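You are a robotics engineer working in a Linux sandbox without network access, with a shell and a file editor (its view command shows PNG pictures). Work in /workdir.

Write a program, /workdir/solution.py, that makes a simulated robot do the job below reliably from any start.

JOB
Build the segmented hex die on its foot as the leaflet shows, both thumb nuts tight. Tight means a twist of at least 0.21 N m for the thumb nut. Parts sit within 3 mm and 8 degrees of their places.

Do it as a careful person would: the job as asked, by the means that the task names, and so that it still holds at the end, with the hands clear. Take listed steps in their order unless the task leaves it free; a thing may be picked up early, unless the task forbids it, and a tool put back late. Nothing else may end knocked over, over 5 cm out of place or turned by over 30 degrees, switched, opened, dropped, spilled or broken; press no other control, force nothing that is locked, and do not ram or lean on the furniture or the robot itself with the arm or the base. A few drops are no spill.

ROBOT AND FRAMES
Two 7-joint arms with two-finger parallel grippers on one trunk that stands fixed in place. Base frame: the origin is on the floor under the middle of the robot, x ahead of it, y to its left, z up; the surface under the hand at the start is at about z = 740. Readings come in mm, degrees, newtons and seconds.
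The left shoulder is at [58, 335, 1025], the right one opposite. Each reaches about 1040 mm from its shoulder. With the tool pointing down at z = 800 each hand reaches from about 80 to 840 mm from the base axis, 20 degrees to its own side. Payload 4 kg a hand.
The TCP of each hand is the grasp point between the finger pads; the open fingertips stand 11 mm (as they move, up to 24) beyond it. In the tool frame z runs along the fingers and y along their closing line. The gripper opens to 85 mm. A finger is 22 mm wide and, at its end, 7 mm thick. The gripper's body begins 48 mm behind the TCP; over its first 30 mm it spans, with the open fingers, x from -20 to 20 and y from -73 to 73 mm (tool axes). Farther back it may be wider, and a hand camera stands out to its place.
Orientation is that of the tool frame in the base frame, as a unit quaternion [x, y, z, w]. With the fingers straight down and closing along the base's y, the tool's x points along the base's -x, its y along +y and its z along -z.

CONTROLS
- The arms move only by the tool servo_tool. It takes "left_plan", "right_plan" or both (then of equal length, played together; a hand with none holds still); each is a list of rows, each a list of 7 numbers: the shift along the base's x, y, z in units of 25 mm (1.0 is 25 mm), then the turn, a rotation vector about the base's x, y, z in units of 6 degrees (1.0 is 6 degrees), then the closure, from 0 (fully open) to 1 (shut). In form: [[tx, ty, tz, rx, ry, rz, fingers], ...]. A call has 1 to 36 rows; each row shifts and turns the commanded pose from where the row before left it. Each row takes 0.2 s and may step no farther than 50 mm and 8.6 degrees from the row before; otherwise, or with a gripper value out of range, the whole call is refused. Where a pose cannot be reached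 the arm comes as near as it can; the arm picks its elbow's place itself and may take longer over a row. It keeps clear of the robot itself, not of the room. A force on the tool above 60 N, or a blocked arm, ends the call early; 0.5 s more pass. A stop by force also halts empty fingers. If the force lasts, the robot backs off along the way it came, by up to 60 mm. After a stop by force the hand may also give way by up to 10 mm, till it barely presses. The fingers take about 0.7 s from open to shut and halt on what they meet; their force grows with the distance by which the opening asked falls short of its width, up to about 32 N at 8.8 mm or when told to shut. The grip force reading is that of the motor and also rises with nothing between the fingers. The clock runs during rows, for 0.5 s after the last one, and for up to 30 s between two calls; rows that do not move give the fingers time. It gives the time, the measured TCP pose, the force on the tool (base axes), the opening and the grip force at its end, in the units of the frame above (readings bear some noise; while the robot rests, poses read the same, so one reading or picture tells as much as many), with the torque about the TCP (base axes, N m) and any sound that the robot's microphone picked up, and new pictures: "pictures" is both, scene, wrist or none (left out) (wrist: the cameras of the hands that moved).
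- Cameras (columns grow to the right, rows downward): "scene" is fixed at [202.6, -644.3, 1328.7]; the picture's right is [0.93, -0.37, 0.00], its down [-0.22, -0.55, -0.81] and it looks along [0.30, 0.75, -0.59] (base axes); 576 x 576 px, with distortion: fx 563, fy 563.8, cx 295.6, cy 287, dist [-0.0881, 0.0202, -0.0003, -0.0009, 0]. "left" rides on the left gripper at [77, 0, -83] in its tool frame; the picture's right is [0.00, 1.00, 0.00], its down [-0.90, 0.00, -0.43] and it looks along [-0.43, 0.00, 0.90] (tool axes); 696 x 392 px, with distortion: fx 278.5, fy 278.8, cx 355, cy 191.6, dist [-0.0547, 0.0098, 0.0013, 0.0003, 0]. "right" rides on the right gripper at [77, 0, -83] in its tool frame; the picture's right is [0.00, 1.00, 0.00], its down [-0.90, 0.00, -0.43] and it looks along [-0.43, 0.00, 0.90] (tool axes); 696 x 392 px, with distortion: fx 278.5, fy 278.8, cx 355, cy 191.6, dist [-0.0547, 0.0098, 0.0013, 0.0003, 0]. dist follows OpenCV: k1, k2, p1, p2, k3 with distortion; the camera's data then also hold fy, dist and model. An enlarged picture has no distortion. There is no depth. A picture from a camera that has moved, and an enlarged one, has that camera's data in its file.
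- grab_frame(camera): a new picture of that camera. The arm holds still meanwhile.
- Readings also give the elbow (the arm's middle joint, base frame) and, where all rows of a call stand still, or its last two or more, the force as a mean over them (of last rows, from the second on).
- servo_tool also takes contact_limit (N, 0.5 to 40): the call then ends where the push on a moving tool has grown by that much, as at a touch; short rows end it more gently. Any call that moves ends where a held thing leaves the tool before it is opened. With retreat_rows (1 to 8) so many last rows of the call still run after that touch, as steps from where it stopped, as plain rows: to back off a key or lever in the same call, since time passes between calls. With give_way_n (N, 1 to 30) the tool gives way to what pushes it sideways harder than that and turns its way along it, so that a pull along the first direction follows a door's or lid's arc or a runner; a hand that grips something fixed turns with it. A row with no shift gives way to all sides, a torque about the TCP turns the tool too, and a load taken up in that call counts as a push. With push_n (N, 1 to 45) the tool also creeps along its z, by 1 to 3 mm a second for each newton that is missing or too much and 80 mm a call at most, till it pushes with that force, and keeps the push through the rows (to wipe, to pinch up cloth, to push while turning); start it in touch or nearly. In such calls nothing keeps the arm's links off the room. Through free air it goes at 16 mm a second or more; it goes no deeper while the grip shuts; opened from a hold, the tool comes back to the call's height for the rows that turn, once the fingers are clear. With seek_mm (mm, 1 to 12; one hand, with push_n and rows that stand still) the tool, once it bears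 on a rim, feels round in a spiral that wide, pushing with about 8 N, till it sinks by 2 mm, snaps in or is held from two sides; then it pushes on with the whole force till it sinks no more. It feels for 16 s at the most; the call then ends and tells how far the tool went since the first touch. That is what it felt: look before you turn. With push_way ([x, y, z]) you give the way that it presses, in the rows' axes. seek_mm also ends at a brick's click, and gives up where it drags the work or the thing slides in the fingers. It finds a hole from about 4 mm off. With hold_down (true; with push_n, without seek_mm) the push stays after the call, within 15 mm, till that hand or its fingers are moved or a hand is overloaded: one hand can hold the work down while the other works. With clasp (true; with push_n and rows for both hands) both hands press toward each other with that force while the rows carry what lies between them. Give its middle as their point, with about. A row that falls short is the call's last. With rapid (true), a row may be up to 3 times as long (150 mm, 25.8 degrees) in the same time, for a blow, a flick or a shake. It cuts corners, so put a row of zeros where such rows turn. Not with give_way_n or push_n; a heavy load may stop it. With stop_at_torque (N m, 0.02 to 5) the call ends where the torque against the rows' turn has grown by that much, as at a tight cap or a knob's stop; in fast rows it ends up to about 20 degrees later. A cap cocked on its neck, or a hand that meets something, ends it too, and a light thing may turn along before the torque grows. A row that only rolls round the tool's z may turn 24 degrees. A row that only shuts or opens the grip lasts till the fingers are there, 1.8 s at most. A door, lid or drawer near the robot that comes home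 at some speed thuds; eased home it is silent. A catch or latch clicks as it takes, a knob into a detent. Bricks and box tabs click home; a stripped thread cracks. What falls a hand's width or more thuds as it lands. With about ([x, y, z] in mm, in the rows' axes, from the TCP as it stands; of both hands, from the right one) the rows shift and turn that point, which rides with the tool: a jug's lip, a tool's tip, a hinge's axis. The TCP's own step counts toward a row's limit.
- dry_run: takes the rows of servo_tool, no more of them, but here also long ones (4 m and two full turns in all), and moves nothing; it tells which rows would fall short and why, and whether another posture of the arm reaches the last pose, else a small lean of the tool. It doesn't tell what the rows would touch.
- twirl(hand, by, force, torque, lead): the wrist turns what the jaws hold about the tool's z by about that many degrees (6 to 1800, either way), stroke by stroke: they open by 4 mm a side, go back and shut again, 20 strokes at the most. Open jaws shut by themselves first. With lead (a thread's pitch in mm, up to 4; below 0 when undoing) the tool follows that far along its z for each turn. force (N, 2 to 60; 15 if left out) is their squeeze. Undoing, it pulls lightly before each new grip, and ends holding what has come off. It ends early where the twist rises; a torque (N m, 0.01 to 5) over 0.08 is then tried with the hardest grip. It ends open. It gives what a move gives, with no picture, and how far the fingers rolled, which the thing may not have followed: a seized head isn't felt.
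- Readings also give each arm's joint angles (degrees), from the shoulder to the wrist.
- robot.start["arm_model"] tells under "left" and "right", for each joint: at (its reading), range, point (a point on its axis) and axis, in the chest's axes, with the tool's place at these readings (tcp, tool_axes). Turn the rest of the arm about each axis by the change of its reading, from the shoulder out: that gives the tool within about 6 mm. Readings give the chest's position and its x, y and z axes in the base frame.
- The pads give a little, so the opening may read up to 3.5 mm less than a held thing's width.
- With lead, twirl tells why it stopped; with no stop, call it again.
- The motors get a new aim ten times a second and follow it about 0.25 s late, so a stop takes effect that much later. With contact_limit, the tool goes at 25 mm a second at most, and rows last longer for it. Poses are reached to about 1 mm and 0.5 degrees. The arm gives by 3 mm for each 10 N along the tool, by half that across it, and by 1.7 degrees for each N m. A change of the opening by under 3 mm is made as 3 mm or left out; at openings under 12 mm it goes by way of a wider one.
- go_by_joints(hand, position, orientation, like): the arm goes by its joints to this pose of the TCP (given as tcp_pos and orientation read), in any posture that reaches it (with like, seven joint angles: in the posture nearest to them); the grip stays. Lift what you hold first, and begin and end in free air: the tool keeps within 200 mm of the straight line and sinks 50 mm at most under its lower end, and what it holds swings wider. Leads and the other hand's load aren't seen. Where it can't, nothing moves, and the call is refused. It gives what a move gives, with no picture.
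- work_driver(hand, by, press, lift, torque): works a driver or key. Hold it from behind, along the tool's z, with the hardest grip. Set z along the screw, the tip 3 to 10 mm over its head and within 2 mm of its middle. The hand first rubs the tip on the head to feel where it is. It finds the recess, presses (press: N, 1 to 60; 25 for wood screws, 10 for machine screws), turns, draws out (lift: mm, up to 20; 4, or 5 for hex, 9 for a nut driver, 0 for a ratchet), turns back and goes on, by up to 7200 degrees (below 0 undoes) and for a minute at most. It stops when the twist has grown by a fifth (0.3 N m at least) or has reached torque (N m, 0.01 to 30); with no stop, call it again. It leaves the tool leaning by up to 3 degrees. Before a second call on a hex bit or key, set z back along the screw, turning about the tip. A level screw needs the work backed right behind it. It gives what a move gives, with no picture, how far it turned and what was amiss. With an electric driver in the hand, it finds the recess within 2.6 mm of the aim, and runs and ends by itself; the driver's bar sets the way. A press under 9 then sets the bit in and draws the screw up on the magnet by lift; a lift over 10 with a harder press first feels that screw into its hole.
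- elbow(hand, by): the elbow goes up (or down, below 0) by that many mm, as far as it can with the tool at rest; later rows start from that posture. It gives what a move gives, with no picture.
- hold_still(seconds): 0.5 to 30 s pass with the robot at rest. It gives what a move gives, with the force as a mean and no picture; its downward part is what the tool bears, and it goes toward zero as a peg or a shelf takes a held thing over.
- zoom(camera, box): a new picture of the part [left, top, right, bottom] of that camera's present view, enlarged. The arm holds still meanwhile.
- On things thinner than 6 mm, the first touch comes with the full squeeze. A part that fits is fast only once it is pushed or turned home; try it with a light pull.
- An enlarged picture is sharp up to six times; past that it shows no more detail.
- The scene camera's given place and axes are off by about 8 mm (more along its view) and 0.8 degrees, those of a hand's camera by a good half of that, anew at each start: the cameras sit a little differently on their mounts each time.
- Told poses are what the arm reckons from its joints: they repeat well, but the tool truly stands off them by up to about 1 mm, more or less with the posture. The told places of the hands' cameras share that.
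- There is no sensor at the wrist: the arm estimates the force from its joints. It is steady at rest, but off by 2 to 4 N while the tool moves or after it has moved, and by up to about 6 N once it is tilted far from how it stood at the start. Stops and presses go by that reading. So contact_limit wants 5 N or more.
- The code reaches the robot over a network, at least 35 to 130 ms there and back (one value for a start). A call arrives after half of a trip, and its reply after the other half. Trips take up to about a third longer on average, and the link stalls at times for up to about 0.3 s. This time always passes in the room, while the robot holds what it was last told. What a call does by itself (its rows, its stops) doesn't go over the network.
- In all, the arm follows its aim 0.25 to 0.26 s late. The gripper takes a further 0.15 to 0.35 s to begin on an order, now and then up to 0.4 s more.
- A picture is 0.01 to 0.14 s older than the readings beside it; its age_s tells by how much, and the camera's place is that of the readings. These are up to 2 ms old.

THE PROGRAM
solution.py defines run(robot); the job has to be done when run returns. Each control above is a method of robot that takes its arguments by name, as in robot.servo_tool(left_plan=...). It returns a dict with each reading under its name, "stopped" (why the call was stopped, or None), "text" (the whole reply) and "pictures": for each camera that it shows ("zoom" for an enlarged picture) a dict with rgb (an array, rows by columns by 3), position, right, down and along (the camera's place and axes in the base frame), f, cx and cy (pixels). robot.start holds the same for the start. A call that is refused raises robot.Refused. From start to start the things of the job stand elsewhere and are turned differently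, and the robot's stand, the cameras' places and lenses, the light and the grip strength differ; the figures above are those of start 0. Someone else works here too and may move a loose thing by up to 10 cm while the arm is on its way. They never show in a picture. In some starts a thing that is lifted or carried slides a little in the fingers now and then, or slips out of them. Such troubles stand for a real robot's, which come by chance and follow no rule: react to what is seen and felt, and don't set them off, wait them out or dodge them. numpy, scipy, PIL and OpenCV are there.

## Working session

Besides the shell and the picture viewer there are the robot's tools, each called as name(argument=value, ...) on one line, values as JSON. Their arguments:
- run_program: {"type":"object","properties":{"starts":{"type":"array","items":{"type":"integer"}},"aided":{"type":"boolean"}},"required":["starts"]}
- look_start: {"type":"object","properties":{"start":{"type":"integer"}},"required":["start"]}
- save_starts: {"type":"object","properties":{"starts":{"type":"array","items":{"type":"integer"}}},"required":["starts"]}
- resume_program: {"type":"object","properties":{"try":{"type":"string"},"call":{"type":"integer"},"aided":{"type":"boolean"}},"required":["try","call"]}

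Start 0 reads:
clock: 0.0
left_tcp_pos: [477.7, 260.3, 1081.3]
left_orientation: [-0.002, 1.0, 0.0, 0.0]
left_contact_force: [0.0, 0.0, 0.0]
left_torque: [0.0, 0.0, 0.0]
left_finger_gap: 85.3
left_finger_force: 0.0
left_joint angles: [-18.8, 19.8, -40.8, 80.9, 12.9, 84.0, 158.2]
left_elbow: [189.1, 381.0, 1421.9]
right_tcp_pos: [453.6, -72.8, 1079.7]
right_orientation: [-0.001, 1.0, 0.0, 0.0]
right_contact_force: [0.0, 0.0, 0.0]
right_torque: [0.0, 0.0, 0.0]
right_finger_gap: 85.3
right_finger_force: 0.0
right_joint angles: [19.2, 23.6, -22.1, 72.3, 8.7, 85.8, 139.8]
right_elbow: [218.9, -281.1, 1411.0]
chest position: [0.0, 0.1, 1025.0]
chest axes: [[1.0, 0.0, 0.0], [0.0, 1.0, 0.0], [0.0, 0.0, 1.0]]
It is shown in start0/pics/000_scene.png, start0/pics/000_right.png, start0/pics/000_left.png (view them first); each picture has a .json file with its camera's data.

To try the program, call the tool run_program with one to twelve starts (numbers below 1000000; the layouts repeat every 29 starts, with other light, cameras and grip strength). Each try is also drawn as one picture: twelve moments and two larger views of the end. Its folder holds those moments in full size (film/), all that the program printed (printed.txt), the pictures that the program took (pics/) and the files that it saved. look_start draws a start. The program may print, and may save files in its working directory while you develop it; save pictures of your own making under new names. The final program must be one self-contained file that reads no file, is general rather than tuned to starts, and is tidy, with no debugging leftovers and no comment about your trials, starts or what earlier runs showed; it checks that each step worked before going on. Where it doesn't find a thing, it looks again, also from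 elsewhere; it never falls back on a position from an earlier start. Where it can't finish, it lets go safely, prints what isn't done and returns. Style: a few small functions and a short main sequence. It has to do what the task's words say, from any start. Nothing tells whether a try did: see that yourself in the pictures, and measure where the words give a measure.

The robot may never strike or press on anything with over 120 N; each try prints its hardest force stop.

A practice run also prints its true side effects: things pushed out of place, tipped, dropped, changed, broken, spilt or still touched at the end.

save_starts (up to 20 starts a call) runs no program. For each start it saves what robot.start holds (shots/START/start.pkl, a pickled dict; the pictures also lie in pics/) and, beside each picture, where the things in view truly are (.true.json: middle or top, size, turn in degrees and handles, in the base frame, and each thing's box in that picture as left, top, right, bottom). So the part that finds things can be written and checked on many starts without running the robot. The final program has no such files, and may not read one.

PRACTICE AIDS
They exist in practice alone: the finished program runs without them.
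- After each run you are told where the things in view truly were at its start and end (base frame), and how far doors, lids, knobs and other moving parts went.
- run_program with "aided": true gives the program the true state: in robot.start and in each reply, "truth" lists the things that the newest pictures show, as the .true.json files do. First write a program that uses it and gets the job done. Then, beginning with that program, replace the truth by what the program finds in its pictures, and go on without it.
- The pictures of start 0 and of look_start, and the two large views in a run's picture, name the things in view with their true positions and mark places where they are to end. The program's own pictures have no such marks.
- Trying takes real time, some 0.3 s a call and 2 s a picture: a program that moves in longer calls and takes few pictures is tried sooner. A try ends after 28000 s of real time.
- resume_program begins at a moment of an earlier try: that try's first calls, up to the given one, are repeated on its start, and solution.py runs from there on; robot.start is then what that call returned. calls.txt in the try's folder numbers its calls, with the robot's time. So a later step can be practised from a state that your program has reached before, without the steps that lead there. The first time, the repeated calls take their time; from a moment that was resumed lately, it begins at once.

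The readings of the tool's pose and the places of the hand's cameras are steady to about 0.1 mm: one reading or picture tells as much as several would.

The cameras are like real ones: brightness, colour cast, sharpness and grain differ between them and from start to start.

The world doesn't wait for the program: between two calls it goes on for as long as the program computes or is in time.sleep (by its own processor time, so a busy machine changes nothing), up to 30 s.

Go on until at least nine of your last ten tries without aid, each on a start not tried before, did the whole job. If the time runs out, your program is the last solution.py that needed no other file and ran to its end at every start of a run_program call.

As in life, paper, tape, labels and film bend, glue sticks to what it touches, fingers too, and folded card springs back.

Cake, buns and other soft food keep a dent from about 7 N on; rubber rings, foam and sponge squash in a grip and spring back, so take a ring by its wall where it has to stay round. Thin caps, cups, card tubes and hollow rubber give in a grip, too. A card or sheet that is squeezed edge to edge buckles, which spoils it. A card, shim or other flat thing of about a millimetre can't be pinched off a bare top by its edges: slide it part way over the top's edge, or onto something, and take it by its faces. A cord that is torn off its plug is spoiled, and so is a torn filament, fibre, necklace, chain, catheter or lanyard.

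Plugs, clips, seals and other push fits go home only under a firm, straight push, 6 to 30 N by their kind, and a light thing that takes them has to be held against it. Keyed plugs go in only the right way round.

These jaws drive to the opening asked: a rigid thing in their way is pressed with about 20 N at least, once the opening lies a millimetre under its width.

```bash
cd /workdir && ls -laR . | head -50 && cat start0/pics/*.json; nproc; free -g; python3 -V; pip list 2>/dev/null | head -50
```

```text
.:
total 16
drwxr-xr-x  4 agent agent 4096 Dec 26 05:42 .
drwxr-xr-x 22 root  root  4096 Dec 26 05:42 ..
drwxr-xr-x  2 agent agent 4096 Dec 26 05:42 pics
drwxr-xr-x  3 agent agent 4096 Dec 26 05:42 start0

./pics:
total 8
drwxr-xr-x 2 agent agent 4096 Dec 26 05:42 .
drwxr-xr-x 4 agent agent 4096 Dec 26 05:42 ..

./start0:
total 12
drwxr-xr-x 3 agent agent 4096 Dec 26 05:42 .
drwxr-xr-x 4 agent agent 4096 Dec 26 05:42 ..
drwxr-xr-x 2 agent agent 4096 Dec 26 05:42 pics

./start0/pics:
total 1208
drwxr-xr-x 2 agent agent   4096 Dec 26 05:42 .
drwxr-xr-x 3 agent agent   4096 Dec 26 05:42 ..
-rw-r--r-- 1 agent agent    270 Jan  1  1970 000_left.json
-rw-r--r-- 1 agent agent 350396 Jan  1  1970 000_left.png
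-rw-r--r-- 1 agent agent    267 Jan  1  1970 000_right.json
-rw-r--r-- 1 agent agent 395683 Jan  1  1970 000_right.png
-rw-r--r-- 1 agent agent    277 Jan  1  1970 000_scene.json
-rw-r--r-- 1 agent agent 464384 Jan  1  1970 000_scene.png
{"position": [400.0, 260.2, 1164.9], "right": [-0.0047, 1.0, -0.0001], "down": [0.9023, 0.0043, 0.4313], "along": [0.4313, 0.002, -0.9023], "f": 278.5, "cx": 355.0, "cy": 191.6, "fy": 278.8, "dist": [-0.0547, 0.0098, 0.0013, 0.0003, 0], "model": "radial", "age_s": 0.05}{"position": [375.6, -72.6, 1162.5], "right": [-0.0021, 1.0, -0.0], "down": [0.9023, 0.0018, 0.431], "along": [0.431, 0.0009, -0.9023], "f": 278.5, "cx": 355.0, "cy": 191.6, "fy": 278.8, "dist": [-0.0547, 0.0098, 0.0013, 0.0003, 0], "model": "radial", "age_s": 0.026}{"position": [202.6, -644.3, 1328.7], "right": [0.9278, -0.3732, 0.0], "down": [-0.2195, -0.5458, -0.8087], "along": [0.3018, 0.7502, -0.5883], "f": 563.0, "cx": 295.6, "cy": 287.0, "fy": 563.8, "dist": [-0.0881, 0.0202, -0.0003, -0.0009, 0], "model": "radial", "age_s": 0.031}2
               total        used        free      shared  buff/cache   available
Mem:               3           0           3           0           0           3
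Swap:              0           0           0
Python 3.13.15
```

View /workdir/start0/pics/000_scene.png

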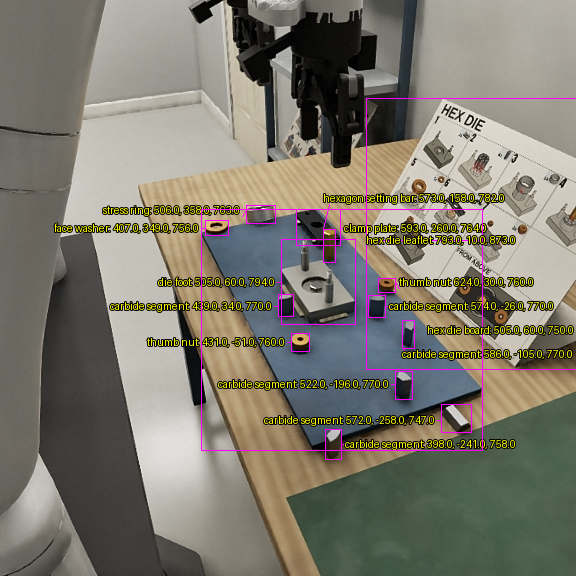

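View /workdir/start0/pics/000_right.png

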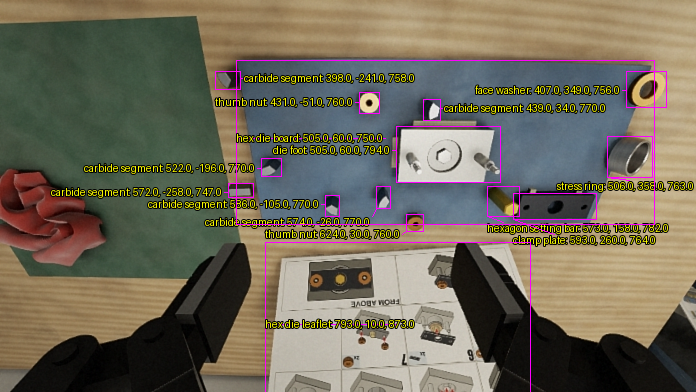

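View /workdir/start0/pics/000_left.png

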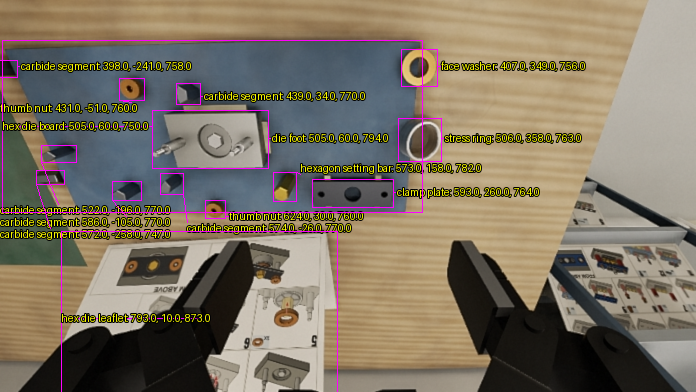

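save_starts(starts=[0,1,2,3,4,5,6,7,8,9,10,11,12,13,14,15,16,17,18,19])

```text
shots/0: start.pkl, pics/000_scene.true.json, pics/000_right.true.json, pics/000_left.true.json
shots/1: start.pkl, pics/000_scene.true.json, pics/000_right.true.json, pics/000_left.true.json
shots/2: start.pkl, pics/000_scene.true.json, pics/000_right.true.json, pics/000_left.true.json
shots/3: start.pkl, pics/000_scene.true.json, pics/000_right.true.json, pics/000_left.true.json
shots/4: start.pkl, pics/000_scene.true.json, pics/000_right.true.json, pics/000_left.true.json
shots/5: start.pkl, pics/000_scene.true.json, pics/000_right.true.json, pics/000_left.true.json
shots/6: start.pkl, pics/000_scene.true.json, pics/000_right.true.json, pics/000_left.true.json
shots/7: start.pkl, pics/000_scene.true.json, pics/000_right.true.json, pics/000_left.true.json
shots/8: start.pkl, pics/000_scene.true.json, pics/000_right.true.json, pics/000_left.true.json
shots/9: start.pkl, pics/000_scene.true.json, pics/000_right.true.json, pics/000_left.true.json
shots/10: start.pkl, pics/000_scene.true.json, pics/000_right.true.json, pics/000_left.true.json
shots/11: start.pkl, pics/000_scene.true.json, pics/000_right.true.json, pics/000_left.true.json
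shots/12: start.pkl, pics/000_scene.true.json, pics/000_right.true.json, pics/000_left.true.json
shots/13: start.pkl, pics/000_scene.true.json, pics/000_right.true.json, pics/000_left.true.json
shots/14: start.pkl, pics/000_scene.true.json, pics/000_right.true.json, pics/000_left.true.json
shots/15: start.pkl, pics/000_scene.true.json, pics/000_right.true.json, pics/000_left.true.json
shots/16: start.pkl, pics/000_scene.true.json, pics/000_right.true.json, pics/000_left.true.json
shots/17: start.pkl, pics/000_scene.true.json, pics/000_right.true.json, pics/000_left.true.json
shots/18: start.pkl, pics/000_scene.true.json, pics/000_right.true.json, pics/000_left.true.json
shots/19: start.pkl, pics/000_scene.true.json, pics/000_right.true.json, pics/000_left.true.json
```

```bash
cd /workdir && cat > solution.py <<'EOF'
import numpy as np
from PIL import Image
def run(robot):
    s=robot.start
    print({k:(v if k not in('pictures',) else list(v)) for k,v in s.items()})
    for c,p in s['pictures'].items():
        print(c,{k:v for k,v in p.items() if k!='rgb'})
    r=robot.zoom(camera='scene',box=[360,90,576,370])
    print(r['text']); print({k:v for k,v in r['pictures']['zoom'].items() if k!='rgb'}, r['pictures']['zoom']['rgb'].shape)
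    r=robot.zoom(camera='scene',box=[260,210,380,330])
    r=robot.zoom(camera='right',box=[380,100,520,200])
    print(r['text']); print({k:v for k,v in r['pictures']['zoom'].items() if k!='rgb'}, r['pictures']['zoom']['rgb'].shape)
    # tilt right hand to look at leaflet
    r=robot.servo_tool(right_plan=[[0.2,0.2,0,0,-0.6,0,0]]*10,pictures='wrist')
    print(r['text'])
    r=robot.zoom(camera='right',box=[220,60,520,360])
    r=robot.zoom(camera='right',box=[240,60,400,220])
    r=robot.zoom(camera='right',box=[360,60,520,220])
    r=robot.zoom(camera='right',box=[240,180,400,340])
    r=robot.zoom(camera='right',box=[360,180,520,340])
EOF
```

```text
(no output)
```

run_program(starts=[0], aided=true)

```text
start 0: the program ran to its end; ended at 3 s after 9 calls; force stops 0; side effects: none; picture: runs/002_start0/film.png
truly, at the start (base frame, mm): carbide segment middle [522.0, -196.0, 770.0], turned 18.0 degrees; carbide segment middle [586.0, -105.0, 770.0], turned -34.0 degrees; carbide segment middle [574.0, -26.0, 770.0], turned -117.0 degrees; carbide segment middle [439.0, 34.0, 770.0], turned -95.0 degrees; carbide segment middle [398.0, -241.0, 758.0], turned -60.0 degrees; carbide segment middle [572.0, -258.0, 747.0], turned 2.0 degrees; stress ring middle [506.0, 358.0, 763.0], turned 152.0 degrees; hexagon setting bar middle [573.0, 158.0, 782.0], turned -147.0 degrees; face washer middle [407.0, 349.0, 756.0], turned 4.0 degrees; clamp plate middle [593.0, 260.0, 764.0], turned -90.0 degrees; thumb nut middle [431.0, -51.0, 760.0], turned 53.0 degrees; thumb nut middle [624.0, 30.0, 760.0], turned 46.0 degrees; die foot middle [505.0, 60.0, 794.0], turned -90.0 degrees; hex die board middle [505.0, 60.0, 750.0], turned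 -90.0 degrees; hex die leaflet middle [793.0, 10.0, 873.0], turned -86.0 degrees
truly, at the end (base frame, mm): carbide segment middle [522.0, -196.0, 770.0], turned 18.0 degrees; carbide segment middle [586.0, -105.0, 770.0], turned -34.0 degrees; carbide segment middle [574.0, -26.0, 770.0], turned -117.0 degrees; carbide segment middle [439.0, 34.0, 770.0], turned -95.0 degrees; carbide segment middle [398.0, -241.0, 758.0], turned -60.0 degrees; carbide segment middle [572.0, -258.0, 747.0], turned 2.0 degrees; stress ring middle [506.0, 358.0, 763.0], turned 152.0 degrees; hexagon setting bar middle [573.0, 158.0, 782.0], turned -147.0 degrees; face washer middle [407.0, 349.0, 756.0], turned 4.0 degrees; clamp plate middle [593.0, 260.0, 764.0], turned -90.0 degrees; thumb nut middle [431.0, -51.0, 760.0], turned 53.0 degrees; thumb nut middle [624.0, 30.0, 760.0], turned 46.0 degrees; die foot middle [505.0, 60.0, 794.0], turned -90.0 degrees; hex die board middle [505.0, 60.0, 750.0], turned -90.0 degrees; hex die leaflet middle [793.0, 10.0, 873.0], turned -86.0 degrees
], 'tcp': [453.7, -72.9, 54.8], 'tool_axes': [[-1.0, -0.0014, -0.0001], [-0.0014, 1.0, 0.0002], [0.0001, 0.0002, -1.0]]}}}
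scene {'position': array([ 202.6, -644.3, 1328.7]), 'right': array([ 0.9278, -0.3732,  0.    ]), 'down': array([-0.2195, -0.5458, -0.8087]), 'along': array([ 0.3018,  0.7502, -0.5883]), 'f': 563.0, 'cx': 295.6, 'cy': 287.0, 'fy': 563.8, 'dist': array([-0.0881,  0.0202, -0.0003, -0.0009,  0.    ]), 'model': 'radial', 'age_s': 0.031}
right {'position': array([ 375.6,  -72.6, 1162.5]), 'right': array([-0.0021,  1.    , -0.    ]), 'down': array([0.9023, 0.0018, 0.431 ]), 'along': array([ 4.310e-01,  9.000e-04, -9.023e-01]), 'f': 278.5, 'cx': 355.0, 'cy': 191.6, 'fy': 278.8, 'dist': array([-0.0547,  0.0098,  0.0013,  0.0003,  0.    ]), 'model': 'radial', 'age_s': 0.026}
left {'position': array([ 400. ,  260.2, 1164.9]), 'right': array([-4.7e-03,  1.0e+00, -1.0e-04]), 'down': array([0.9023, 0.0043, 0.4313]), 'along': array([ 0.4313,  0.002 , -0.9023]), 'f': 278.5, 'cx': 355.0, 'cy': 191.6, 'fy': 278.8, 'dist': array([-0.0547,  0.0098,  0.0013,  0.0003,  0.    ]), 'model': 'radial', 'age_s': 0.05}
2.00 times; it has an f, cx and cy of its own
{'position': array([ 202.6, -644.3, 1328.7]), 'right': array([ 0.9278, -0.3732,  0.    ]), 'down': array([-0.2195, -0.5458, -0.8087]), 'along': array([ 0.3018,  0.7502, -0.5883]), 'f': 1124.9, 'cx': -41.9, 'cy': 406.0, 'age_s': 0.024} (576, 576, 3)
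3.81 times; it has an f, cx and cy of its own
{'position': array([ 375.8,  -72.7, 1162.5]), 'right': array([-1.2e-03,  1.0e+00,  2.0e-04]), 'down': array([0.9023, 0.001 , 0.4311]), 'along': array([ 4.311e-01,  7.000e-04, -9.023e-01]), 'f': 1059.7, 'cx': -21.4, 'cy': 357.5, 'age_s': 0.053} (390, 696, 3)
clock: 2.7
left_tcp_pos: [477.7, 260.3, 1081.3]
left_orientation: [-0.002, 1.0, 0.0, 0.0]
left_contact_force: [0.1, 0.3, -0.3]
left_torque: [-0.03, 0.04, 0.0]
left_finger_gap: 85.3
left_finger_force: 0.0
left_joint angles: [-18.8, 19.8, -40.8, 80.8, 12.9, 84.0, 158.2]
left_elbow: [189.1, 381.0, 1421.9]
right_tcp_pos: [503.6, -22.9, 1079.6]
right_orientation: [0.0, 0.951, -0.001, 0.308]
right_contact_force: [2.7, 0.1, 1.9]
right_torque: [-0.14, 0.35, 0.04]
right_finger_gap: 85.3
right_finger_force: 0.1
right_joint angles: [36.1, 15.8, -17.3, 93.6, 40.8, 54.6, 108.7]
right_elbow: [153.8, -268.1, 1430.0]
right joints allow a turn about the tool's z of: [340.0, -70.0]
chest position: [0.0, 0.1, 1025.0]
chest axes: [[1.0, 0.0, 0.0], [0.0, 1.0, 0.0], [0.0, 0.0, 1.0]]
```

```bash
cd /workdir && ls -R runs/002_start0; cat runs/002_start0/printed.txt | head -c 9000; cat shots/0/pics/000_right.true.json
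```

```text
runs/002_start0:
calls.txt
film
film.png
pics
printed.txt
solution.py

runs/002_start0/film:
00_0s.png
01_0s.png
02_0s.png
03_0s.png
04_0s.png
05_0s.png
06_3s.png
07_3s.png
08_3s.png
09_3s.png
10_3s.png
11_3s.png

runs/002_start0/pics:
000_left.json
000_left.png
000_right.json
000_right.png
000_scene.json
000_scene.png
001_zoom.json
001_zoom.png
002_zoom.json
002_zoom.png
003_zoom.json
003_zoom.png
004_right.json
004_right.png
005_zoom.json
005_zoom.png
006_zoom.json
006_zoom.png
007_zoom.json
007_zoom.png
008_zoom.json
008_zoom.png
009_zoom.json
009_zoom.png
{'stopped': None, 'text': 'clock: 0.0\nleft_tcp_pos: [477.7, 260.3, 1081.3]\nleft_orientation: [-0.002, 1.0, 0.0, 0.0]\nleft_contact_force: [0.0, 0.0, 0.0]\nleft_torque: [0.0, 0.0, 0.0]\nleft_finger_gap: 85.3\nleft_finger_force: 0.0\nleft_joint angles: [-18.8, 19.8, -40.8, 80.9, 12.9, 84.0, 158.2]\nleft_elbow: [189.1, 381.0, 1421.9]\nright_tcp_pos: [453.6, -72.8, 1079.7]\nright_orientation: [-0.001, 1.0, 0.0, 0.0]\nright_contact_force: [0.0, 0.0, 0.0]\nright_torque: [0.0, 0.0, 0.0]\nright_finger_gap: 85.3\nright_finger_force: 0.0\nright_joint angles: [19.2, 23.6, -22.1, 72.3, 8.7, 85.8, 139.8]\nright_elbow: [218.9, -281.1, 1411.0]\nchest position: [0.0, 0.1, 1025.0]\nchest axes: [[1.0, 0.0, 0.0], [0.0, 1.0, 0.0], [0.0, 0.0, 1.0]]', 'clock': 0.0, 'left_tcp_pos': [477.7, 260.3, 1081.3], 'left_orientation': [-0.002, 1.0, 0.0, 0.0], 'left_contact_force': [0.0, 0.0, 0.0], 'left_torque': [0.0, 0.0, 0.0], 'left_finger_gap': 85.3, 'left_finger_force': 0.0, 'left_joint angles': [-18.8, 19.8, -40.8, 80.9, 12.9, 84.0, 158.2], 'left_elbow': [189.1, 381.0, 1421.9], 'right_tcp_pos': [453.6, -72.8, 1079.7], 'right_orientation': [-0.001, 1.0, 0.0, 0.0], 'right_contact_force': [0.0, 0.0, 0.0], 'right_torque': [0.0, 0.0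, 0.0], 'right_finger_gap': 85.3, 'right_finger_force': 0.0, 'right_joint angles': [19.2, 23.6, -22.1, 72.3, 8.7, 85.8, 139.8], 'right_elbow': [218.9, -281.1, 1411.0], 'chest position': [0.0, 0.1, 1025.0], 'chest axes': [[1.0, 0.0, 0.0], [0.0, 1.0, 0.0], [0.0, 0.0, 1.0]], 'truth': [{'name': 'carbide segment', 'centre': [522.0, -196.0, 770.0], 'size': [14.0, 24.0, 36.0], 'yaw': 18.0, 'tilt': 0, 'foot_top_z': [752.0, 788.0]}, {'name': 'carbide segment', 'centre': [586.0, -105.0, 770.0], 'size': [14.0, 24.0, 36.0], 'yaw': -34.0, 'tilt': 0, 'foot_top_z': [752.0, 788.0]}, {'name': 'carbide segment', 'centre': [574.0, -26.0, 770.0], 'size': [14.0, 24.0, 36.0], 'yaw': -117.0, 'tilt': 0, 'foot_top_z': [752.0, 788.0]}, {'name': 'carbide segment', 'centre': [439.0, 34.0, 770.0], 'size': [14.0, 24.0, 36.0], 'yaw': -95.0, 'tilt': 0, 'foot_top_z': [752.0, 788.0]}, {'name': 'carbide segment', 'centre': [398.0, -241.0, 758.0], 'size': [14.0, 24.0, 36.0], 'yaw': -60.0, 'tilt': 0, 'foot_top_z': [740.0, 776.0]}, {'name': 'carbide segment', 'centre': [572.0, -258.0, 747.0], 'size': [14.0, 24.0, 36.0], 'yaw': 2.0, 'tilt': 90, 'foot_top_z': [739.0, 754.0]}, {'name': 'stress ring', 'centre': [506.0, 358.0, 763.0], 'size': [59.0, 59.0, 26.0], 'yaw': 152.0, 'tilt': 21, 'foot_top_z': [736.0, 789.0]}, {'name': 'hexagon setting bar', 'centre': [573.0, 158.0, 782.0], 'size': [20.0, 23.0, 60.0], 'yaw': -147.0, 'tilt': 0, 'foot_top_z': [752.0, 812.0]}, {'name': 'face washer', 'centre': [407.0, 349.0, 756.0], 'size': [47.0, 47.0, 9.0], 'yaw': 4.0, 'tilt': 0, 'foot_top_z': [752.0, 761.0]}, {'name': 'clamp plate', 'centre': [593.0, 260.0, 764.0], 'size': [126.0, 44.0, 9.0], 'yaw': -90.0, 'tilt': 0, 'foot_top_z': [760.0, 769.0]}, {'name': 'thumb nut', 'centre': [431.0, -51.0, 760.0], 'size': [28.0, 28.0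, 16.0], 'yaw': 53.0, 'tilt': 0, 'foot_top_z': [752.0, 768.0]}, {'name': 'thumb nut', 'centre': [624.0, 30.0, 760.0], 'size': [28.0, 28.0, 16.0], 'yaw': 46.0, 'tilt': 0, 'foot_top_z': [752.0, 768.0]}, {'name': 'die foot', 'centre': [505.0, 60.0, 794.0], 'size': [132.0, 80.0, 84.0], 'yaw': -90.0, 'tilt': 0, 'foot_top_z': [752.0, 836.0]}, {'name': 'hex die board', 'centre': [505.0, 60.0, 750.0], 'size': [580.0, 260.0, 20.0], 'yaw': -90.0, 'tilt': 0, 'foot_top_z': [740.0, 760.0]}, {'name': 'hex die leaflet', 'centre': [793.0, 10.0, 873.0], 'size': [420.0, 193.0, 265.0], 'yaw': -86.0, 'tilt': 0, 'foot_top_z': [740.0, 1005.0]}], 'pictures': ['scene', 'right', 'left'], 'arm_model': {'left': {'at': [-18.84, 19.82, -40.78, 80.86, 12.88, 84.01, 158.19], 'range': [[-175.0, 175.0], [-126.0, 126.0], [-175.0, 175.0], [2.0, 145.0], [-175.0, 175.0], [-117.0, 117.0], [-175.0, 175.0]], 'point': [[60.0, 330.0, -128.4], [58.3, 335.1, 0.0], [123.7, 364.2, 197.9], [189.1, 381.4, 397.2], [379.7, 299.3, 377.0], [477.6, 260.4, 365.9], [477.6, 260.3, 198.5]], 'axis': [[0.0, 0.0, -1.0], [-0.323, 0.9464, 0.0], [0.3209, 0.1095, 0.9408], [0.3369, 0.9151, -0.2215], [0.9249, -0.3657, -0.1041], [0.3678, 0.9299, 0.0003], [0.0003, 0.0002, -1.0]], 'slides': [False, False, False, False, False, False, False], 'tcp': [477.6, 260.3, 56.4], 'tool_axes': [[-1.0, -0.0041, -0.0003], [-0.0041, 1.0, 0.0002], [0.0003, 0.0002, -1.0]]}, 'right': {'at': [19.24, 23.58, -22.1, 72.27, 8.67, 85.75, 139.79], 'range': [[-175.0, 175.0], [-126.0, 126.0], [-175.0, 175.0], [2.0, 145.0], [-175.0, 175.0], [-117.0, 117.0], [-175.0, 175.0]], 'point': [[60.0, -330.0, -128.4], [61.8, -335.1, 0.0], [143.3, -313.4, 192.8], [218.8, -280.8, 386.6], [373.3, -141.5, 372.2], [453.7, -73.1, 364.3], [453.7, -72.9, 196.9]], 'axis': [[0.0, 0.0,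 1.0], [-0.3295, 0.9442, 0.0], [-0.3777, -0.1318, -0.9165], [-0.6308, 0.7612, 0.1505], [-0.7607, -0.6449, 0.0738], [-0.6467, 0.7628, 0.0001], [-0.0001, -0.0002, 1.0]], 'slides': [False, False, False, False, False, False, False], 'tcp': [453.7, -72.9, 54.8], 'tool_axes': [[-1.0, -0.0014, -0.0001], [-0.0014, 1.0, 0.0002], [0.0001, 0.0002, -1.0]]}}}
scene {'position': array([ 202.6, -644.3, 1328.7]), 'right': array([ 0.9278, -0.3732,  0.    ]), 'down': array([-0.2195, -0.5458, -0.8087]), 'along': array([ 0.3018,  0.7502, -0.5883]), 'f': 563.0, 'cx': 295.6, 'cy': 287.0, 'fy': 563.8, 'dist': array([-0.0881,  0.0202, -0.0003, -0.0009,  0.    ]), 'model': 'radial', 'age_s': 0.031}
right {'position': array([ 375.6,  -72.6, 1162.5]), 'right': array([-0.0021,  1.    , -0.    ]), 'down': array([0.9023, 0.0018, 0.431 ]), 'along': array([ 4.310e-01,  9.000e-04, -9.023e-01]), 'f': 278.5, 'cx': 355.0, 'cy': 191.6, 'fy': 278.8, 'dist': array([-0.0547,  0.0098,  0.0013,  0.0003,  0.    ]), 'model': 'radial', 'age_s': 0.026}
left {'position': array([ 400. ,  260.2, 1164.9]), 'right': array([-4.7e-03,  1.0e+00, -1.0e-04]), 'down': array([0.9023, 0.0043, 0.4313]), 'along': array([ 0.4313,  0.002 , -0.9023]), 'f': 278.5, 'cx': 355.0, 'cy': 191.6, 'fy': 278.8, 'dist': array([-0.0547,  0.0098,  0.0013,  0.0003,  0.    ]), 'model': 'radial', 'age_s': 0.05}
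2.00 times; it has an f, cx and cy of its own
{'position': array([ 202.6, -644.3, 1328.7]), 'right': array([ 0.9278, -0.3732,  0.    ]), 'down': array([-0.2195, -0.5458, -0.8087]), 'along': array([ 0.3018,  0.7502, -0.5883]), 'f': 1124.9, 'cx': -41.9, 'cy': 406.0, 'age_s': 0.024} (576, 576, 3)
3.81 times; it has an f, cx and cy of its own
{'position': array([ 375.8,  -72.7, 1162.5]), 'right': array([-1.2e-03,  1.0e+00,  2.0e-04]), 'down': array([0.9023, 0.001 , 0.4311]), 'along': array([ 4.311e-01,  7.000e-04, -9.023e-01]), 'f': 1059.7, 'cx': -21.4, 'cy': 357.5, 'age_s': 0.053} (390, 696, 3)
clock: 2.7
left_tcp_pos: [477.7, 260.3, 1081.3]
left_orientation: [-0.002, 1.0, 0.0, 0.0]
left_contact_force: [0.1, 0.3, -0.3]
left_torque: [-0.03, 0.04, 0.0]
left_finger_gap: 85.3
left_finger_force: 0.0
left_joint angles: [-18.8, 19.8, -40.8, 80.8, 12.9, 84.0, 158.2]
left_elbow: [189.1, 381.0, 1421.9]
right_tcp_pos: [503.6, -22.9, 1079.6]
right_orientation: [0.0, 0.951, -0.001, 0.308]
right_contact_force: [2.7, 0.1, 1.9]
right_torque: [-0.14, 0.35, 0.04]
right_finger_gap: 85.3
right_finger_force: 0.1
right_joint angles: [36.1, 15.8, -17.3, 93.6, 40.8, 54.6, 108.7]
right_elbow: [153.8, -268.1, 1430.0]
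right joints allow a turn about the tool's z of: [340.0, -70.0]
chest position: [0.0, 0.1, 1025.0]
chest axes: [[1.0, 0.0, 0.0], [0.0, 1.0, 0.0], [0.0, 0.0, 1.0]]
{"time_s": 0.0, "things": [{"name": "carbide segment", "centre": [522.0, -196.0, 770.0], "size": [14.0, 24.0, 36.0], "yaw": 18.0, "tilt": 0, "foot_top_z": [752.0, 788.0], "box": [261, 158, 281, 176]}, {"name": "carbide segment", "centre": [586.0, -105.0, 770.0], "size": [14.0, 24.0, 36.0], "yaw": -34.0, "tilt": 0, "foot_top_z": [752.0, 788.0], "box": [325, 195, 339, 216]}, {"name": "carbide segment", "centre": [574.0, -26.0, 770.0], "size": [14.0, 24.0, 36.0], "yaw": -117.0, "tilt": 0, "foot_top_z": [752.0, 788.0], "box": [376, 186, 390, 208]}, {"name": "carbide segment", "centre": [439.0, 34.0, 770.0], "size": [14.0, 24.0, 36.0], "yaw": -95.0, "tilt": 0, "foot_top_z": [752.0, 788.0], "box": [423, 99, 440, 120]}, {"name": "carbide segment", "centre": [398.0, -241.0, 758.0], "size": [14.0, 24.0, 36.0], "yaw": -60.0, "tilt": 0, "foot_top_z": [740.0, 776.0], "box": [215, 71, 240, 89]}, {"name": "carbide segment", "centre": [572.0, -258.0, 747.0], "size": [14.0, 24.0, 36.0], "yaw": 2.0, "tilt": 90, "foot_top_z": [739.0, 754.0], "box": [228, 183, 253, 197]}, {"name": "stress ring", "centre": [506.0, 358.0, 763.0], "size": [59.0, 59.0, 26.0], "yaw": 152.0, "tilt": 21, "foot_top_z": [736.0, 789.0], "box": [607, 136, 652, 177]}, {"name": "hexagon setting bar", "centre": [573.0, 158.0, 782.0], "size": [20.0, 23.0, 60.0], "yaw": -147.0, "tilt": 0, "foot_top_z": [752.0, 812.0], "box": [487, 186, 519, 216]}, {"name": "face washer", "centre": [407.0, 349.0, 756.0], "size": [47.0, 47.0, 9.0], "yaw": 4.0, "tilt": 0, "foot_top_z": [752.0, 761.0], "box": [626, 71, 666, 107]}, {"name": "clamp plate", "centre": [593.0, 260.0, 764.0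], "size": [126.0, 44.0, 9.0], "yaw": -90.0, "tilt": 0, "foot_top_z": [760.0, 769.0], "box": [513, 193, 596, 219]}, {"name": "thumb nut", "centre": [431.0, -51.0, 760.0], "size": [28.0, 28.0, 16.0], "yaw": 53.0, "tilt": 0, "foot_top_z": [752.0, 768.0], "box": [359, 92, 379, 113]}, {"name": "thumb nut", "centre": [624.0, 30.0, 760.0], "size": [28.0, 28.0, 16.0], "yaw": 46.0, "tilt": 0, "foot_top_z": [752.0, 768.0], "box": [406, 214, 423, 231]}, {"name": "die foot", "centre": [505.0, 60.0, 794.0], "size": [132.0, 80.0, 84.0], "yaw": -90.0, "tilt": 0, "foot_top_z": [752.0, 836.0], "box": [396, 126, 500, 182]}, {"name": "hex die board", "centre": [505.0, 60.0, 750.0], "size": [580.0, 260.0, 20.0], "yaw": -90.0, "tilt": 0, "foot_top_z": [740.0, 760.0], "box": [236, 60, 654, 224]}, {"name": "hex die leaflet", "centre": [793.0, 10.0, 873.0], "size": [420.0, 193.0, 265.0], "yaw": -86.0, "tilt": 0, "foot_top_z": [740.0, 1005.0], "box": [265, 242, 530, 403]}]}
```

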